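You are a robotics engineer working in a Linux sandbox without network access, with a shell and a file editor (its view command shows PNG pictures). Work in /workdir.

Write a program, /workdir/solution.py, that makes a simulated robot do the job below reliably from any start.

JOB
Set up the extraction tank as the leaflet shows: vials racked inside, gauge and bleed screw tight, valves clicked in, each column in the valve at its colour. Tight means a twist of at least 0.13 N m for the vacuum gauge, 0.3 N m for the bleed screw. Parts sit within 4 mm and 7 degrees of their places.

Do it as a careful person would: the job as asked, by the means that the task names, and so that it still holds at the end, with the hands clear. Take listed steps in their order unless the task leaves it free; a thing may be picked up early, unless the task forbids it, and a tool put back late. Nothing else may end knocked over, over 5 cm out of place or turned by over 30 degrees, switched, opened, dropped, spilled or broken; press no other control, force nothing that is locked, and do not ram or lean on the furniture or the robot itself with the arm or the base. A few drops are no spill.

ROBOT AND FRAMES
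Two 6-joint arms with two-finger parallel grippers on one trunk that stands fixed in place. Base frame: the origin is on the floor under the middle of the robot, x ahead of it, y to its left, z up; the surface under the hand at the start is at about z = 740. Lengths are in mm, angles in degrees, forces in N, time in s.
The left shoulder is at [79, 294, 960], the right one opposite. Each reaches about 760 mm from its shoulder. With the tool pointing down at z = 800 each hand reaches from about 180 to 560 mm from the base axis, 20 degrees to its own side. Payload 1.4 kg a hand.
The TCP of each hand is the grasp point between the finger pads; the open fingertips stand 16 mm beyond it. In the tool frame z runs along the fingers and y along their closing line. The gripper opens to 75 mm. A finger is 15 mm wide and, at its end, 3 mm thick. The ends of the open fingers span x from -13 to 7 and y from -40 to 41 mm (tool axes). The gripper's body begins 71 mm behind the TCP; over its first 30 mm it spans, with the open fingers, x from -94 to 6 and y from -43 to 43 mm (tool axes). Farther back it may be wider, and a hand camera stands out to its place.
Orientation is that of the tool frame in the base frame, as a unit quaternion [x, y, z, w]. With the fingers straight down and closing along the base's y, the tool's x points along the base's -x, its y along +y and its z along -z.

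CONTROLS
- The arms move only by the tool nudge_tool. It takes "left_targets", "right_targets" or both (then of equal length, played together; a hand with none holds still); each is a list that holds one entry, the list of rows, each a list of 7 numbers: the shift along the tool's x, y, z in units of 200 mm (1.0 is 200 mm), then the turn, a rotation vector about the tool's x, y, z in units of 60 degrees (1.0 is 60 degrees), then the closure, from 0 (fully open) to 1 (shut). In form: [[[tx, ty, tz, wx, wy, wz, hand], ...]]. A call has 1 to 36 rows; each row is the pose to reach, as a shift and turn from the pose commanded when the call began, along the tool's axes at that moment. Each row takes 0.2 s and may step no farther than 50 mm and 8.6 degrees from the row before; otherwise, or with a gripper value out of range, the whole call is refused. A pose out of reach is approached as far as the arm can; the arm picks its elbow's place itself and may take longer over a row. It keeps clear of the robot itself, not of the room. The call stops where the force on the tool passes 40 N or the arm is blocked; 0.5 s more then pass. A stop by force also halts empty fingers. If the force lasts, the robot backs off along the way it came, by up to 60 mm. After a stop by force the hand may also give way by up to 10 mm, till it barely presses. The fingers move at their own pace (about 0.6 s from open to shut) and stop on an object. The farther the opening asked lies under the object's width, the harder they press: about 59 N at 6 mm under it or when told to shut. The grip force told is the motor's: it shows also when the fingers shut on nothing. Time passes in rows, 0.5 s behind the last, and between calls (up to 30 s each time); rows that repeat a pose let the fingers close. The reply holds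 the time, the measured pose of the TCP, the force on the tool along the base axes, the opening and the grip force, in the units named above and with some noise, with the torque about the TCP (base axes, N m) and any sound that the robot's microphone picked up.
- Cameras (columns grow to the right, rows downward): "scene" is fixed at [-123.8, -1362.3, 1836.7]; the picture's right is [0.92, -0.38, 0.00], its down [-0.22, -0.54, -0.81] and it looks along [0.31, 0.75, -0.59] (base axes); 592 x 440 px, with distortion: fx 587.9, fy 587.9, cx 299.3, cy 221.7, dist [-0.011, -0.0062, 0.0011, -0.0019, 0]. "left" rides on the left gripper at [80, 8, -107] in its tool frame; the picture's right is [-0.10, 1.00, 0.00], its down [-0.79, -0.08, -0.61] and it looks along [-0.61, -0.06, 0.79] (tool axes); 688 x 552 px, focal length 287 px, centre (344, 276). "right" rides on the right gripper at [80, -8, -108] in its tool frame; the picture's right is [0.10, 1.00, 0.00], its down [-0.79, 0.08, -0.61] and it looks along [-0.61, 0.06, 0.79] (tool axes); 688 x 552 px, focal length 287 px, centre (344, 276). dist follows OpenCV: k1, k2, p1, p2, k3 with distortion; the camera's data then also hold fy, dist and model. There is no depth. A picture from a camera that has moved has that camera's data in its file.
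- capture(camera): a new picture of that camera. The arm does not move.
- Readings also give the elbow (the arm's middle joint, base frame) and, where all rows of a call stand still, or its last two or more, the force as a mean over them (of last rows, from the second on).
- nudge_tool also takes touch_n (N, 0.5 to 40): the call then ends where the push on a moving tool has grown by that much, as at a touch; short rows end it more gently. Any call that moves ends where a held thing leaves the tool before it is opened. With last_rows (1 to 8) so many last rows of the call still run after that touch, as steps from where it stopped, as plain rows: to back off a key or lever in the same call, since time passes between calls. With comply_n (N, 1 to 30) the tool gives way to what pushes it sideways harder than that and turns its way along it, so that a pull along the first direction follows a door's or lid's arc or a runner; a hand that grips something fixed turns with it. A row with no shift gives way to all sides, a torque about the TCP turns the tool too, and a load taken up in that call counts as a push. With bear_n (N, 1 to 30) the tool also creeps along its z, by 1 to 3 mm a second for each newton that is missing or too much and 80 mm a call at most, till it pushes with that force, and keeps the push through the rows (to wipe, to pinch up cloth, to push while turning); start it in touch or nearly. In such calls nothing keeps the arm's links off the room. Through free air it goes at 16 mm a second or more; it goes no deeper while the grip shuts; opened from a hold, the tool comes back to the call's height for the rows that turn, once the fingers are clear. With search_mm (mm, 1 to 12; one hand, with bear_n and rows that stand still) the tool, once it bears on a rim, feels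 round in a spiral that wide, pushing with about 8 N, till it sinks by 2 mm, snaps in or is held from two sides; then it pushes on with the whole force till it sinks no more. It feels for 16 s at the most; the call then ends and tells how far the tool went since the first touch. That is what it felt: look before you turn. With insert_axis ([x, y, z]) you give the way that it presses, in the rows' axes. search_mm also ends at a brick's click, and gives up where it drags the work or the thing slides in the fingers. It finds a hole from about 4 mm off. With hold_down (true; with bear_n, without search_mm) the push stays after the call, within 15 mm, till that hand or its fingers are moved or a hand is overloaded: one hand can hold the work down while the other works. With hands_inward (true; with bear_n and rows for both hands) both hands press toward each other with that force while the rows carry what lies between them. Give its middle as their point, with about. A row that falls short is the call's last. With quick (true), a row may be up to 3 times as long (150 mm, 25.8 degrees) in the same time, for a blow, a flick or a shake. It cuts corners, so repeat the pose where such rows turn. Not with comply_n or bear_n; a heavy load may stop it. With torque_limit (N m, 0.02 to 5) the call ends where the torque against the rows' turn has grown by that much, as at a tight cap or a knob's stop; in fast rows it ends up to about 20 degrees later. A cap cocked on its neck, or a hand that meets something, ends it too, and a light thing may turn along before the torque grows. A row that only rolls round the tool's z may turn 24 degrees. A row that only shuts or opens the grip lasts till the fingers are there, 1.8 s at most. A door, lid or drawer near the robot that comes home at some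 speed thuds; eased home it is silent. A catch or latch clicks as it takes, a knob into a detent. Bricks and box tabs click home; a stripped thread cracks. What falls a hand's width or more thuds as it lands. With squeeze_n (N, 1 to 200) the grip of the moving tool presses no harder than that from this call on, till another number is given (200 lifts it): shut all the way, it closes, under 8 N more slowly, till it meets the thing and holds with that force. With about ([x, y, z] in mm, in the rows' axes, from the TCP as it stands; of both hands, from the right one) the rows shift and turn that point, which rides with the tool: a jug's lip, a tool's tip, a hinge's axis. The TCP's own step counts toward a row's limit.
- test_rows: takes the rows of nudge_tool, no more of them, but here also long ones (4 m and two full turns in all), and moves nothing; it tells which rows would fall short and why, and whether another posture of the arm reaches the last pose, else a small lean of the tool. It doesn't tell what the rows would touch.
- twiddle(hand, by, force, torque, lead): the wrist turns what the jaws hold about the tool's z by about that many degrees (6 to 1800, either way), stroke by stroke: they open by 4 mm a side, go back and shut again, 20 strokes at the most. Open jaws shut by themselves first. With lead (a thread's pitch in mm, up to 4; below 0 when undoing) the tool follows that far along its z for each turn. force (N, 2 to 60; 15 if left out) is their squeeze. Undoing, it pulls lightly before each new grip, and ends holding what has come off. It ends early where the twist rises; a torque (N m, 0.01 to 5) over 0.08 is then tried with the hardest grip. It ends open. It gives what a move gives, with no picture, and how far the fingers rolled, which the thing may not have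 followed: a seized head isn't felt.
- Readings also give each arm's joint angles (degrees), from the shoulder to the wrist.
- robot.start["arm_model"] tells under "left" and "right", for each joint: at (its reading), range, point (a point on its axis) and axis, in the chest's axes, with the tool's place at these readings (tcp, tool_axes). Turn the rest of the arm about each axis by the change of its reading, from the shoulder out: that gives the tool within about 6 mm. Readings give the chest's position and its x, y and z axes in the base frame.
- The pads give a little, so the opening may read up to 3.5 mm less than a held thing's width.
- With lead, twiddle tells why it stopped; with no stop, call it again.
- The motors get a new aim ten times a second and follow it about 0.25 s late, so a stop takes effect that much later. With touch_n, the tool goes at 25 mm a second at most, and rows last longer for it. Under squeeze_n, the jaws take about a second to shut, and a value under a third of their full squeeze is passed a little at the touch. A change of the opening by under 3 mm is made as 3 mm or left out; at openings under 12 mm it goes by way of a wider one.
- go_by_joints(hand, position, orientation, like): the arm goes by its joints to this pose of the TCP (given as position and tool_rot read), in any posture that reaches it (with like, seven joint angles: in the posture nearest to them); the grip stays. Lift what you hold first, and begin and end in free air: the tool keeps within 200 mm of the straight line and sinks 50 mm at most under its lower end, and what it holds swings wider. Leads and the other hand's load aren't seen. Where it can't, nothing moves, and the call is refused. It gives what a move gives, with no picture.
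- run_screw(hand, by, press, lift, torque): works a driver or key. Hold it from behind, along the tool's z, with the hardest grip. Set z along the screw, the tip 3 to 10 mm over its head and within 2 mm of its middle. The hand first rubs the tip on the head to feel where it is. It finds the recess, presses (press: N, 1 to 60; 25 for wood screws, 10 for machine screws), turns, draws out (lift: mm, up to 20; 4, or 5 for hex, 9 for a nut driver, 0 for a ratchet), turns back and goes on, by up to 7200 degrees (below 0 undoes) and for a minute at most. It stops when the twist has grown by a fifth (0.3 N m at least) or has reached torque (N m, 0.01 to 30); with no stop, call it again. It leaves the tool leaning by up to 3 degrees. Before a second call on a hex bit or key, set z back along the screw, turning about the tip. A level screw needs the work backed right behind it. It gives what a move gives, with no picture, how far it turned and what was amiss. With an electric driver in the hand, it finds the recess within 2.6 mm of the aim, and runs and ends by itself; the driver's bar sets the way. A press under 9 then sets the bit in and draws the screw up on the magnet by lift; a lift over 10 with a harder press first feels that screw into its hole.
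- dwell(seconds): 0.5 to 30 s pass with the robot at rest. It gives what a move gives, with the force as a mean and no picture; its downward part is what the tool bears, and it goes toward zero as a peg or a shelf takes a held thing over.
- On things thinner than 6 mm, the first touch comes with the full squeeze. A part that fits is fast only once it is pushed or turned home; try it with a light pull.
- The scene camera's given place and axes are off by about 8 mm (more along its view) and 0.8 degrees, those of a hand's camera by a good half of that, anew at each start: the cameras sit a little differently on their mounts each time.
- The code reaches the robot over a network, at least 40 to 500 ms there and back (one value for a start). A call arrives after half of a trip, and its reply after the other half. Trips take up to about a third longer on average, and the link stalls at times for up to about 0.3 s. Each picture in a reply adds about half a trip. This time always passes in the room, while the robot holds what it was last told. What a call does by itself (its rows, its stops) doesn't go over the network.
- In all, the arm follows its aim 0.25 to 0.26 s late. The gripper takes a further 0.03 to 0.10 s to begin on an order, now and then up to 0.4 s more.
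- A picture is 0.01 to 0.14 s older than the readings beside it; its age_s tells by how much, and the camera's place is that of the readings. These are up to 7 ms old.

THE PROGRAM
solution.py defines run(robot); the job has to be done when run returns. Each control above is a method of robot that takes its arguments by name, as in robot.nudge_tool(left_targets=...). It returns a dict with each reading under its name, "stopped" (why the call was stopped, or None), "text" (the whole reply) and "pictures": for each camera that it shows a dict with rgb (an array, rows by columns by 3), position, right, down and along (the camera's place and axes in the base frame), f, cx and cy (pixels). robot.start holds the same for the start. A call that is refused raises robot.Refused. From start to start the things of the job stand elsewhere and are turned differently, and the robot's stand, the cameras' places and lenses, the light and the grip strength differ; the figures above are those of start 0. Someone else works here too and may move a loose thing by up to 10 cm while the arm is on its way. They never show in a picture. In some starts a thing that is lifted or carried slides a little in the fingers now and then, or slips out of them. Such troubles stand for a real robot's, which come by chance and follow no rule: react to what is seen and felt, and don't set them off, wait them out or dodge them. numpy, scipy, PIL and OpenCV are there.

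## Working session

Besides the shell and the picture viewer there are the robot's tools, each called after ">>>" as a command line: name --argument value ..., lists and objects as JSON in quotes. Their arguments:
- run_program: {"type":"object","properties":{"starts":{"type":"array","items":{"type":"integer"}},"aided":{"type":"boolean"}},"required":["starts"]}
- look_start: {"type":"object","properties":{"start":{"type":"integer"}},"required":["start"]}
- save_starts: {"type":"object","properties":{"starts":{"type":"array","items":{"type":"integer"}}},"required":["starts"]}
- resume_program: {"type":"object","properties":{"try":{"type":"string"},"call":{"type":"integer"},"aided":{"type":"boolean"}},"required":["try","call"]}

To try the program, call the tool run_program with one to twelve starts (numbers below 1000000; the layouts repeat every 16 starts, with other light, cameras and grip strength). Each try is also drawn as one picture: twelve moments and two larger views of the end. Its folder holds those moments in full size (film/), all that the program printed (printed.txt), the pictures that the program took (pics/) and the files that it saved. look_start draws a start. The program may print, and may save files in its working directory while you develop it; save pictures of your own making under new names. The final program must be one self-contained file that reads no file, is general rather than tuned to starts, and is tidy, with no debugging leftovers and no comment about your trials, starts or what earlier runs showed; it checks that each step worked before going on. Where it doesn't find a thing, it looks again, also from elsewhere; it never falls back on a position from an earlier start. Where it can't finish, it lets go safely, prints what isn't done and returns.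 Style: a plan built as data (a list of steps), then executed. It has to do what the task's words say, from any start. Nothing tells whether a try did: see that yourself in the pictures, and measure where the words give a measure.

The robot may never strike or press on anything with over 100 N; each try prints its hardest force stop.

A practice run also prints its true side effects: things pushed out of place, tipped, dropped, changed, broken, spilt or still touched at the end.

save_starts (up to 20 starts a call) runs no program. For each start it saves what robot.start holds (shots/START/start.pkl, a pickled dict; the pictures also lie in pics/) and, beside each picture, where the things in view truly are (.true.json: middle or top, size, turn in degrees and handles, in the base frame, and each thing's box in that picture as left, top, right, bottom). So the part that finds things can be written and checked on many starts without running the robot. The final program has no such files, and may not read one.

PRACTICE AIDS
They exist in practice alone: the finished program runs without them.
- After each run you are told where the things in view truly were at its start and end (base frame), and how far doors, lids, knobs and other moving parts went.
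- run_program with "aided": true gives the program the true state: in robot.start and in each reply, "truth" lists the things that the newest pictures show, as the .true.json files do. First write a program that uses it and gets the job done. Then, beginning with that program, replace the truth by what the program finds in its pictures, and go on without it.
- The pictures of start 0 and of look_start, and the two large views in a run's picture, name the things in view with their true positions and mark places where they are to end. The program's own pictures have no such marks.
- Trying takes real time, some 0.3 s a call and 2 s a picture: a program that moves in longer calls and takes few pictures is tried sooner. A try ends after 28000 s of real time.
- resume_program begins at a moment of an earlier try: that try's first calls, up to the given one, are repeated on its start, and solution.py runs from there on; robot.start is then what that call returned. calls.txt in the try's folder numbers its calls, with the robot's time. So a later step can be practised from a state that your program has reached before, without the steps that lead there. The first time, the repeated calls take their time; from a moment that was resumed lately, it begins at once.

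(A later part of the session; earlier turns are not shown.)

```bash
cd /workdir; cat /tmp/unused.py
```

```text
import ast,re,glob,collections
src=''.join(open(f).read() for f in sorted(glob.glob('/workdir/src/*.py')))
t=ast.parse(src)
defs=collections.Counter(); uses=collections.Counter()
for n in ast.walk(t):
    if isinstance(n,(ast.FunctionDef,ast.ClassDef)): defs[n.name]+=1
    elif isinstance(n,ast.Name):
        (defs if isinstance(n.ctx,ast.Store) else uses)[n.id]+=1
    elif isinstance(n,ast.Attribute):
        (defs if isinstance(n.ctx,ast.Store) else uses)[n.attr]+=1
    elif isinstance(n,ast.alias): defs[(n.asname or n.name).split('.')[0]]+=1
    elif isinstance(n,ast.Constant) and isinstance(n.value,str): uses[n.value]+=1
print([d for d in defs if not uses[d]])
# unused args / locals
for f in ast.walk(t):
    if isinstance(f,ast.FunctionDef):
        loads={n.id for n in ast.walk(f) if isinstance(n,ast.Name) and isinstance(n.ctx,ast.Load)}
        st={n.id for n in ast.walk(f) if isinstance(n,ast.Name) and isinstance(n.ctx,ast.Store)}|{a.arg for a in f.args.args}
        un=[s for s in st-loads if s not in('_','self')]
        if un: print(f.name,un)
print(max(len(l) for l in src.splitlines()))
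for i,l in enumerate(src.splitlines()):
    if re.search(r'\b(print|open|truth|debug|trial|run \d|start \d|layout)\b',l): print(i,l.strip()[:150])
```

```bash
cd /workdir; cp -r src src_v24; python /tmp/unused.py; cat src/a_motion.py
```

```text
['run', '__init__', '__call__', '_']
144
1034 """Fits the outline of a hand's own open fingers, which tells how its camera is mounted."""
1475 def open(self, hand, mm, **options):
1719 """Pictures of a thing, or of a place on it, from the three sides with the nearest and most open view."""
2281 """Brings the open fingers round a thing; gives their stance, or None if it has been moved."""
2320 self.arms.open(hand, 0, squeeze_n=squeeze)
2322 self.arms.open(hand, 0)
2349 self.arms.open(hand, opening)
2581 print("Trying again, since %s." % trouble)
2606 print("Leaving the %s where it is, since %s." % (thing.name, trouble))
2621 print("Letting go, since %s." % trouble)
2714 self.arms.open(hand, stance.opening)
2765 self.arms.open(hand, 0, squeeze_n=FULL_SQUEEZE)
2785 self.arms.open(hand, 26)
2902 print("Taking another %s, since %s." % (kind, trouble))
2979 print("Trouble with %s: %s." % (words, trouble))
2988 print("Not done: %s." % "; ".join(step[0] for step in PLAN[done:]))
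2990 print("The tank is set up.")
"""Sets up the extraction tank: rack and vials, lid, gauge and bleed screw, valves, columns.

PLAN, at the end, lists the steps. The parts are found by fitting their shapes to the cameras' pictures. Each move
looks before and after, and what has been shifted or has slipped is looked for and taken again. Lengths are in mm.
"""
import re
from collections import namedtuple
from functools import cached_property, lru_cache
from itertools import product

import cv2
import numpy as np
from scipy.spatial.transform import Rotation

UP = np.array([0.0, 0.0, 1.0])
BENCH = 740.0
JOINTS = [0, 1, 3, 4, 5, 6]
SPRINGS = np.array([80.0, 80.0, 80.0, 10.0, 10.0, 10.0])     # N m per radian
DEAD_BAND = np.radians([0.34, 0.88, 0.45, 0.57, 0.45, 0.32])      # first guess, refined while moving
DROOP = np.radians([0, 0, -0.16, 0, 0, 0])
STICKING = np.radians([0.09, 0.2, 0.22, 0.21, 0.13, 0.13])        # how far off its expected place a joint comes to rest
JOLT = np.radians([0.7, 1, 1, 2, 2, 2])                           # how far a stop may leave the command off the reading
BACKLASH = np.radians([0.15, 0.06, 0.0, 0.05, 0.08, 0.06])
LINK_MASSES = [1.5, 1.0, 0.45, 0.4, 0.7]
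FULL_OPENING = 75.0


class Trouble(Exception):
    """A step did not work as it should."""


# ---------------------------------------------------------------- geometry

def unit(v):
    v = np.asarray(v, float)
    return v / np.maximum(np.linalg.norm(v, axis=-1, keepdims=True), 1e-12)


def norm(v):
    return float(np.linalg.norm(v))


def cross(a, b):
    return np.array([a[1] * b[2] - a[2] * b[1], a[2] * b[0] - a[0] * b[2], a[0] * b[1] - a[1] * b[0]])


def angle_about(axis, a, b):
    """The turn in radians about a unit axis that takes a toward b."""
    return np.arctan2(axis @ cross(a, b), a @ b - (a @ axis) * (b @ axis))


def turn(v):
    return cv2.Rodrigues(np.asarray(v, float))[0]


def turn_of(R):
    return Rotation.from_matrix(R).as_rotvec()


def frame(p=(0, 0, 0), R=np.eye(3)):
    T = np.eye(4)
    T[:3, :3], T[:3, 3] = R, p
    return T


def inverse(T):
    return frame(-T[:3, :3].T @ T[:3, 3], T[:3, :3].T)


def apply(T, points):
    return np.asarray(points, float) @ T[:3, :3].T + T[:3, 3]


def shifted(T, d):
    return frame(T[:3, 3] + d, T[:3, :3])


def blend(A, B, s):
    return frame(A[:3, 3] + s * (B[:3, 3] - A[:3, 3]),
                 turn(s * turn_of(B[:3, :3] @ A[:3, :3].T)) @ A[:3, :3])


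def gap(A, B):
    """Distance in mm and angle in degrees between two frames."""
    return norm(A[:3, 3] - B[:3, 3]), np.degrees(norm(turn_of(A[:3, :3] @ B[:3, :3].T)))


def spin(degrees):
    return turn([0, 0, np.radians(degrees)])


def heading(v):
    return float(np.degrees(np.arctan2(v[1], v[0])))


def wrap(degrees, period=360.0):
    return (degrees + period / 2) % period - period / 2


def tool(p, yaw=0.0, pitch=0.0):
    """Tool frame that faces along yaw; pitch 0 points down, 90 points level. The pads stay upright."""
    return frame(p, spin(yaw) @ turn([0, -np.radians(pitch), 0]) @ np.diag([-1.0, 1.0, -1.0]))


# ---------------------------------------------------------------- arms

class Chain:
    """Kinematics of one arm."""

    def __init__(self, model, chest):
        self.at = np.radians(np.array(model["at"])[JOINTS])
        self.low, self.high = np.radians(np.array(model["range"])[JOINTS]).T
        self.points = np.array(model["point"])[JOINTS] + chest
        self.axes = unit(np.array(model["axis"])[JOINTS])
        axes = Rotation.from_matrix(np.array(model["tool_axes"]).T).as_matrix()
        self.home = frame(np.array(model["tcp"]) + chest, axes)
        self.home_wrist = self.points[4] + self.axes[4] * (self.axes[4] @ (self.points[5] - self.points[4]))
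        self.wrist = apply(inverse(self.home), self.home_wrist)
        self.low[2] = self.at[2] - angle_about(self.axes[1], *np.diff(self.points[1:4], axis=0))    # elbow straight

    def forward(self, q):
        """The tool frame, and a point on and the direction of each joint's axis."""
        R, t = np.eye(3), np.zeros(3)
        points, axes = np.empty((6, 3)), np.empty((6, 3))
        for j in range(6):
            points[j], axes[j] = R @ self.points[j] + t, R @ self.axes[j]
            R = R @ turn(self.axes[j] * (q[j] - self.at[j]))
            t = points[j] - R @ self.points[j]
        return frame(t, R) @ self.home, points, axes

    def jacobian(self, q):
        T, points, axes = self.forward(q)
        return np.vstack([np.cross(axes, T[:3, 3] - points).T, axes.T])

    def screws(self, q):
        """The twist at the base's origin that goes with a turn of each joint."""
        _, points, axes = self.forward(q)
        return np.vstack([np.cross(points, axes).T, axes.T])

    def solve(self, T):
        """Joint angles with the elbow up for a tool frame, whatever their ranges; None if it is too far."""
        (post, shoulder, elbow, knee), (pan, pitch, _, _, bend, roll) = self.points[:4], self.axes
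        wrist = apply(T, self.wrist)
        first = angle_about(pan, self.home_wrist - post, wrist - post)
        back = turn(-first * pan)
        R, wrist = back @ T[:3, :3] @ self.home[:3, :3].T, post + back @ (wrist - post)
        fifth = np.arccos(np.clip(pitch @ R @ roll * np.sign(pitch @ cross(roll, bend)), -1, 1)) - self.at[4]
        total = angle_about(pitch, turn(fifth * bend) @ roll, R @ roll)
        sixth = angle_about(roll, pitch, (turn(total * pitch) @ turn(fifth * bend)).T @ R @ pitch)
        span = wrist - turn(total * pitch) @ (self.home_wrist - knee) - shoulder
        upper, lower = elbow - shoulder, knee - elbow
        cosine = (span @ span - upper @ upper - lower @ lower) / (2 * norm(upper) * norm(lower))
        if abs(cosine) > 1:
            return None
        third = np.arccos(cosine) + self.low[2] - self.at[2]
        second = angle_about(pitch, upper + turn(third * pitch) @ lower, span)
        return wrap(self.at + [first, second, third, total - second - third, fifth, sixth], 2 * np.pi)

    def strength(self, q):
        """How many newtons the arm can bear down with before a joint yields too far."""
        return float((0.19 * SPRINGS / np.maximum(1e-3 * np.abs(self.jacobian(q)[2]), 1e-6)).min())

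    def weight_torques(self, q):
        T, points, axes = self.forward(q)
        centres = np.array([(points[1] + points[2]) / 2, (points[2] + points[3]) / 2,
                            (points[3] + points[4]) / 2, points[4], points[5] + 30 * T[:3, 2]])
        moments = np.array(LINK_MASSES)[:, None] * centres
        torques = np.zeros(6)
        for j in range(1, 6):
            lever = moments[j - 1:].sum(0) - sum(LINK_MASSES[j - 1:]) * points[j]
            torques[j] = -9.81e-3 * (lever[1] * axes[j, 0] - lever[0] * axes[j, 1])
        return torques


class Drive:
    """Moves one arm by joint paths and makes up for its soft, sticky joints.

    Rows count from the last command, which isn't told. A Kalman filter keeps track of that command,
    of the joints' dead bands, and of the quirks that the joints have shown at the spot where they last came to rest."""

    def __init__(self, name, start):
        self.name = name
        self.chain = Chain(start["arm_model"][name], np.array([0.0, 0.0, round(start["chest position"][2])]))
        self.closure = max(0.0, 1 - start[name + "_opening"] / FULL_OPENING)
        self.q = None
        self.read(start)
        self.band, self.quirks, self.spot = DEAD_BAND, np.zeros(6), self.q
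        self.cov = np.diag(np.r_[np.zeros(6), 0.15 * DEAD_BAND, STICKING] ** 2)
        self.load = 0.0                           # the weight in the fingers, in newtons
        self.surprises = 0                        # how many moves in a row have ended far from where they should
        self.anchor(0.25)

    def read(self, reply):
        name = self.name
        self.told = frame(reply[name + "_position"], Rotation.from_quat(reply[name + "_tool_rot"]).as_matrix())
        rough = np.radians(np.array(reply[name + "_joint angles"])[JOINTS])
        T = self.chain.forward(rough)[0]
        J = self.chain.jacobian(rough) * np.array([10, 10, 10, 1e3, 1e3, 1e3])[:, None]
        error = np.r_[10 * (self.told[:3, 3] - T[:3, 3]), 1e3 * turn_of(self.told[:3, :3] @ T[:3, :3].T)]
        self.motors = rough + np.linalg.solve(J.T @ J + 1e6 * np.eye(6), J.T @ error)
        self.trail(self.motors if self.q is None else self.q)
        self.opening = reply[name + "_opening"]
        self.force = np.array(reply[name + "_contact_force"])
        self.torque = np.array(reply[name + "_ft_torque"])

    def trail(self, before):
        """The joints stay where they were before, as far as the gears' backlash lets them."""
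        self.q = np.clip(before, self.motors - BACKLASH, self.motors + BACKLASH)

    def anchor(self, jolts):
        """Takes the command to be where the arm is, as it is after a stop."""
        self.aim, self.way = self.motors.copy(), np.zeros(6)
        self.cov[:6] = self.cov[:, :6] = 0
        self.unsettle(jolts)

    def unsettle(self, jolts):
        twists = self.chain.screws(self.q) * jolts * JOLT
        self.cov[:6, :6] += twists @ twists.T

    def drag(self, q, way):
        """How many dead bands each joint trails by; the shoulder's friction grows with its burden."""
        return way * [1, 0.35 + abs(self.chain.weight_torques(q)[1]) / 14, 1, 1, 1, 1]

    def nearness(self, q):
        return np.exp(-4 * np.abs(q - self.spot).max() - 0.08)

    def lag(self, q, way, wrench=0.0):
        """How far each joint stays behind its command."""
        wrench = (wrench + np.r_[self.load * UP, 0, 0, 0]) * [1e-3, 1e-3, 1e-3, 1, 1, 1]
        return self.drag(q, way) * self.band + self.nearness(q) * self.quirks + DROOP + self.chain.jacobian(q).T @ wrench / SPRINGS

    def aims(self, path, wrench=None):
        """Commanded joint angles that make the arm follow a path while it pushes with a wrench."""
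        out, way, mark = [], self.way.copy(), self.q.copy()
        for k, q in enumerate(path):
            moving = np.abs(q - mark) > np.radians(0.04)
            way[moving] = np.sign(q - mark)[moving]
            mark[moving] = q[moving]
            aim = q + self.lag(q, way, 0.0 if wrench is None else wrench[k])
            out.append(np.clip(aim, self.chain.low + 0.004, self.chain.high - 0.004))
        return out, way

    def learn(self):
        """Learns from where a move through free air has ended; a wide miss counts only if it comes again and again."""
        miss, near = self.aim - self.q - self.lag(self.q, self.way), self.nearness(self.q)
        self.unsettle(0.012 + 0.15 * max(0, self.surprises - 1))
        kept = np.repeat([1, 1, near], 6)
        cov = self.cov * np.outer(kept, kept) + np.diag(np.r_[np.repeat([0, 1.3e-4 ** 2], 6), (1 - near ** 2) * STICKING ** 2])
        turns = np.linalg.pinv(self.chain.screws(self.q))
        H = np.c_[-turns, np.diag(self.drag(self.q, self.way)), np.eye(6)]
        S = H @ cov @ H.T + np.diag(STICKING ** 2) + 0.4 * turns[:, :3] @ turns[:, :3].T
        surprise = miss @ np.linalg.solve(S, miss) / 12
        gain = np.linalg.solve(S * max(1, surprise), H @ cov).T
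        twist, band, quirks = np.split(gain @ miss, 3)
        self.aim = self.aim + turns @ twist
        self.band = np.clip(self.band + band, 0.2 * DEAD_BAND, 2.5 * DEAD_BAND)
        self.quirks, self.spot = near * self.quirks + quirks, self.q
        cov -= gain @ H @ cov
        self.cov, self.surprises = (cov + cov.T) / 2, (self.surprises + 1) * (surprise > 2.5)

    def fits_rows(self, a, b, count):
        """Whether a number of rows will do to get from one commanded posture to another."""
        frames = [self.chain.forward(a + (b - a) * k / count)[0] for k in range(count + 1)]
        return all(mm < 44 and degrees < 7.6 for mm, degrees in map(gap, frames, frames[1:]))

    def batch(self, aims):
        """How many of some commanded postures fit into one call, whose turn has to stay under half a circle."""
        turns = 60 * np.array(self.rows(aims[:36]))[:, 3:6]
        steps = np.linalg.norm(np.diff(turns, axis=0, prepend=0), axis=1)
        return int(np.argmax(np.r_[(np.linalg.norm(turns, axis=1) > 150) | (steps > 8.4), True]))

    def rows(self, aims):
        origin = inverse(self.chain.forward(self.aim)[0])
        frames = [origin @ self.chain.forward(aim)[0] for aim in aims]
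        return [[float(v) for v in np.r_[T[:3, 3] / 200, np.degrees(turn_of(T[:3, :3])) / 60, self.closure]] for T in frames]


class Body:
    """Both arms, and the calls that move them."""

    def __init__(self, robot):
        self.robot = robot
        self.drives = {name: Drive(name, robot.start) for name in ("left", "right")}
        self.snaps = 0                            # how often something has been heard to snap in
        self.stop = ""                            # why the last call was stopped
        self.clock = 0.0

    def take(self, reply):
        for drive in self.drives.values():
            drive.read(reply)
        self.stop, self.clock = reply["stopped"] or "", reply["clock"]
        self.snaps += any(line.startswith("heard") and ("snap" in line or "click" in line) for line in reply["text"].splitlines())
        return reply

    def readings(self):
        return {name: (drive.q, drive.opening) for name, drive in self.drives.items()}

    def send(self, aims, **options):
        """Plays commanded joint paths of equal length; says whether they ran to their end."""
        drives = [self.drives[name] for name in aims]
        rows = {drive.name: [] for drive in drives}
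        last = {drive.name: drive.aim for drive in drives}
        for k in range(len(aims[drives[0].name])):
            parts = next(n for n in range(1, 999) if all(d.fits_rows(last[d.name], aims[d.name][k], n) for d in drives))
            for name in rows:
                rows[name] += [last[name] + (aims[name][k] - last[name]) * (i + 1) / parts for i in range(parts)]
                last[name] = aims[name][k]
        while rows[drives[0].name]:
            count = min(drive.batch(rows[drive.name]) for drive in drives)
            targets = {drive.name + "_targets": [drive.rows(rows[drive.name][:count])] for drive in drives}
            reply = self.take(self.robot.nudge_tool(**targets, **options))
            short = re.search(r"out of reach.*?row (\d+)", reply["text"])
            for drive in drives:
                drive.aim = rows[drive.name][(int(short[1]) if short else count) - 1]
                del rows[drive.name][:count]
                drive.unsettle(0.7 * bool(short))
            for drive in self.drives.values() if reply["stopped"] else ():
                drive.anchor(1 if drive in drives else 0.12)
            if reply["stopped"] or short:
                return False
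        return True

    def follow(self, paths, wrenches=None, slop=np.inf, **options):
        """Moves along joint paths, one per arm; a miss of under slop mm is put down to the joints' friction."""
        count = max(len(path) for path in paths.values())
        aims, before = {}, {}
        for name, path in paths.items():
            drive = self.drives[name]
            before[name] = drive.q
            aims[name], drive.way = drive.aims(path, (wrenches or {}).get(name))
            aims[name] += [aims[name][-1]] * (count - len(path))
        done = self.send(aims, **options)
        for name, path in paths.items() if done else ():
            drive, came = self.drives[name], before[name].copy()
            for q in path:
                came = np.where(np.abs(q - path[-1]) > np.radians(1), q, came)
            drive.trail(came)
            if gap(drive.told, drive.chain.forward(path[-1])[0])[0] < slop:
                drive.learn()
        return done
```

```bash
cd /workdir; cat src/i_job.py
```

```text
# ---------------------------------------------------------------- the job

HANDY = 400                                       # where the tank is best worked on, ahead of the robot
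NEAREST = 222                                     # any nearer, and the robot's body hinders the hands at the rack or the lid


class Job:
    """The steps of the leaflet. Each one looks at what is done already, so it can be run again."""

    def __init__(self, robot):
        self.body = Body(robot)
        self.belief = Belief(self.body, robot.start["pictures"])
        self.arms = Arms(self.body, self.belief)
        self.eyes = Eyes(self.body, self.belief, self.arms)
        self.hands = Hands(self.body, self.belief, self.arms, self.eyes)
        self.parts = self.eyes.parts
        self.tank, self.rack, self.lid = (self.parts[kind][0] for kind in ("tank", "rack", "lid"))

    def survey(self):
        if self.belief.edge is None:
            self.eyes.survey()
        for thing in (self.tank, self.rack):
            self.eyes.review(thing)

    def berth(self, thing, wanted, sliding, stuck):
        """The frame nearest to a wanted x that a long thing can take, and the small parts that are in its way."""
        start, others = thing.pose(), [other for other in self.belief.known() if other.parent is None and other is not thing]
        outline = Shape(brick(thing.shape.half[0], thing.shape.half[1], (-10, 200), "black"))
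        clouds = [apply(other.pose(), other.shape.cloud) for other in others]
        fixed = np.array([other.big or other in stuck for other in others])
        R = spin(90 * np.sign(start[1, 0]))
        best = abs(start[0, 3] - wanted) - 8, start, []
        for aside in range(-40, 41, 5):
            for x in np.linspace(wanted, start[0, 3], int(abs(start[0, 3] - wanted) / 3) + 1):
                if abs(x - wanted) > best[0]:
                    break
                goal = frame([x, start[1, 3] + aside, BENCH], R)
                way = [inverse(blend(start, goal, s)) for s in (np.linspace(0.3, 1, 4) if sliding else [1])]
                touched = np.array([min(outline.distance(apply(T, cloud)).min() for T in way) for cloud in clouds]) < 6 + 2 * sliding
                if not (touched & fixed).any():
                    cost = abs(x - wanted) + 0.15 * abs(aside) + 15 * touched.sum()
                    if cost < best[0]:
                        best = cost, goal, [other for other, hit in zip(others, touched) if hit]
                    break
        return best[1:]

    def lane(self, places):
        return np.abs(places[:, 1] - self.tank.middle()[1]) < 200

    def draw_tank(self, farthest):
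        """Makes room in front of the tank and slides it toward the robot; the foremost part gives way only for a farthest x."""
        self.eyes.review(self.tank)
        row = [thing for thing in (self.rack, self.lid) if thing.parent is None and thing.middle()[0] < self.tank.middle()[0]]
        row = sorted(row, key=lambda thing: thing.middle()[0]) + [self.tank]
        gaps = [a.shape.half[1] + b.shape.half[1] + 10 for a, b in zip(row, row[1:])]
        wanted = np.clip(row[0].middle()[0] + sum(gaps) if gaps else HANDY, HANDY, farthest)
        if self.tank.pose()[0, 3] < wanted + 20:
            return
        stuck = []
        for k, thing in enumerate(row):
            for _ in range(7):
                self.eyes.review(thing)
                now, front = thing.pose()[0, 3], self.belief.edge + 0.55 * thing.shape.half[1]
                goal, in_the_way = self.berth(thing, max(min(now, wanted - sum(gaps[k:])), front, NEAREST), thing is self.tank, stuck)
                if abs(now - goal[0, 3]) < 10:
                    break
                if in_the_way:
                    stuck += [other for other in in_the_way
                              if not (self.lane(other.middle()[None])[0] and self.hands.put_aside(other, self.lane, self.port(0)))]
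                elif thing is self.tank:
                    self.hands.draw(thing, goal)
                else:
                    self.hands.move(thing, Seat(None, goal, 8))

    def in_tank(self, thing, height, depth, slack, farthest):
        """Sees to it that the rack or the lid is in the tank, whichever way round it lies now.

        A tank that is out of reach for that, or beyond a farthest x, is drawn nearer first."""
        self.eyes.review(thing)
        flipped, ahead = thing.pose()[:3, 0] @ self.tank.pose()[:3, 0] < 0, self.tank.middle()[0]
        seat = Seat(self.tank, frame([0, 0, height], spin(180 * flipped)), depth, slack)
        if thing.parent is None and (ahead > farthest or not Planner(self.belief, thing, TIGHTEST).plan(seat)):
            self.draw_tank(np.clip(ahead - 25, HANDY, farthest - 45))
        self.hands.bring(thing, seat)

    def from_left(self, k):
        """The number of the port that is the kth from the robot's left."""
        return k if self.lid.pose()[1, 0] < 0 else len(SLOTS) - 1 - k

    def port(self, k):
        return Seat(self.lid, frame([SLOTS[self.from_left(k)], 0, 15.6]), 10, 8.8, "snap")

    def bring_one(self, kind, seat):
        """Sees to it that one of several like things is in a seat, taking the handiest that can be got."""
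        def bother(thing):
            if thing.lost:
                return np.inf
            if thing.fast or thing.parent is seat.host:
                return 0
            return thing.middle()[0] + 300 * (thing.pose()[2, 2] < 0.9) + 100 * len(thing.failed)

        free = [thing for thing in self.parts[kind] if thing.goal is None or gap(thing.goal.frame, seat.frame)[0] < 1]
        for thing in free:
            thing.goal = None
        *first, last = sorted(free, key=bother)[:2]
        for thing in first:
            try:
                return self.hands.bring(thing, seat)
            except Trouble as trouble:
                if thing.parent is seat.host:
                    raise
                print("Taking another %s, since %s." % (kind, trouble))
                thing.goal = None
                self.hands.recover()
        self.hands.bring(last, seat)

    def set_rack(self):
        self.in_tank(self.rack, 13.5, 80, 5.5, 495)

    def rack_vial(self, k):
        self.bring_one("vial", Seat(self.rack, frame([SLOTS[k], 0, 5]), 46.7, 4))

    def set_lid(self):
        self.in_tank(self.lid, 88.5, 6, 3.3, HANDY + 45)

    def screw_on(self, kind, x, slack):
        thing, seat = self.parts[kind][0], Seat(self.lid, frame([x, 0, 26]), 11, slack, "thread")
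        self.set_lid()
        self.hands.bring(thing, seat)
        self.hands.tighten(thing, seat)

    def click_valve(self, k):
        self.set_lid()
        self.bring_one("valve", self.port(k))

    def set_column(self, k):
        """The row is filled from its far end, so that no column is carried over another or hidden by it."""
        self.set_lid()
        k = self.from_left(len(SLOTS) - 1 - k)
        self.hands.bring(self.parts[COLOURS[k]][0], Seat(self.lid, frame([SLOTS[k], 0, 38.6]), 9, 4.5))

    def inspect(self, *kinds):
        """Looks the tank over from several sides, and puts right what isn't in its place."""
        for _ in range(3):
            place = apply(self.tank.pose(), 100 * UP)
            views = self.eyes.circle(self.eyes.nearest_hand(place), self.tank, place)
            sights = self.eyes.sights(views)
            amiss = [thing for kind in kinds for thing in self.parts[kind]
                     if not (is_seated(thing, thing.goal) and is_shown(thing, sights)) or self.eyes.slide(views, thing)]
            for thing in amiss:
                self.eyes.relocate(thing)
            amiss = [thing for thing in amiss if not is_seated(thing, thing.goal)]
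            if not amiss:
                return
            for thing in amiss:
                self.hands.bring(thing, thing.goal)
        raise Trouble("the %s doesn't stay in its place" % amiss[0].name)

    def stand_clear(self):
        self.hands.recover()
        for hand in self.belief.hands.values():
            self.arms.park(hand)


PLAN = [
    ("finding the parts", Job.survey),
    ("drawing the tank within reach", Job.draw_tank, 470),
    ("the rack in the tank", Job.set_rack),
    ("drawing the tank nearer", Job.draw_tank, HANDY),
    *[("vial %d in the rack" % (k + 1), Job.rack_vial, k) for k in range(5)],
    ("checking the vials", Job.inspect, "rack", "vial"),
    ("the lid on the tank", Job.set_lid),
    ("the vacuum gauge screwed tight", Job.screw_on, "gauge", -STUD, 7),
    ("the bleed screw screwed tight", Job.screw_on, "screw", STUD, 11),
    *[("valve %d clicked in" % (k + 1), Job.click_valve, k) for k in range(5)],
    *[("column %d in its valve" % (k + 1), Job.set_column, k) for k in range(5)],
    ("checking the lid and the columns", Job.inspect, "lid", *COLOURS),
]


def perform(job, words, action, *arguments):
    """Runs a step, up to three times, whatever goes wrong in it; says whether it has worked."""
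    for _ in range(3):
        try:
            job.hands.recover()
            action(job, *arguments)
            return True
        except Exception as trouble:
            print("Trouble with %s: %s." % (words, trouble))
    return False


def run(robot):
    job = Job(robot)
    done = next((k for k, step in enumerate(PLAN) if not perform(job, *step)), len(PLAN))
    perform(job, "standing clear", Job.stand_clear)
    if done < len(PLAN):
        print("Not done: %s." % "; ".join(step[0] for step in PLAN[done:]))
    else:
        print("The tank is set up.")
```

```bash
cd /workdir/dev; export OPENBLAS_NUM_THREADS=1; (timeout 500 python dry.py 13 3 > /tmp/dA.txt 2>&1 &) ; timeout 500 python dry.py 6 15 > /tmp/dB.txt 2>&1; sleep 15; tail -n 8 /tmp/dA.txt /tmp/dB.txt
```

```text
==> /tmp/dA.txt <==
== 13
clock 0 pics 0 cpu 50
== 3

==> /tmp/dB.txt <==
== 6
clock 0 pics 0 cpu 62
== 15
clock 0 pics 0 cpu 121
```

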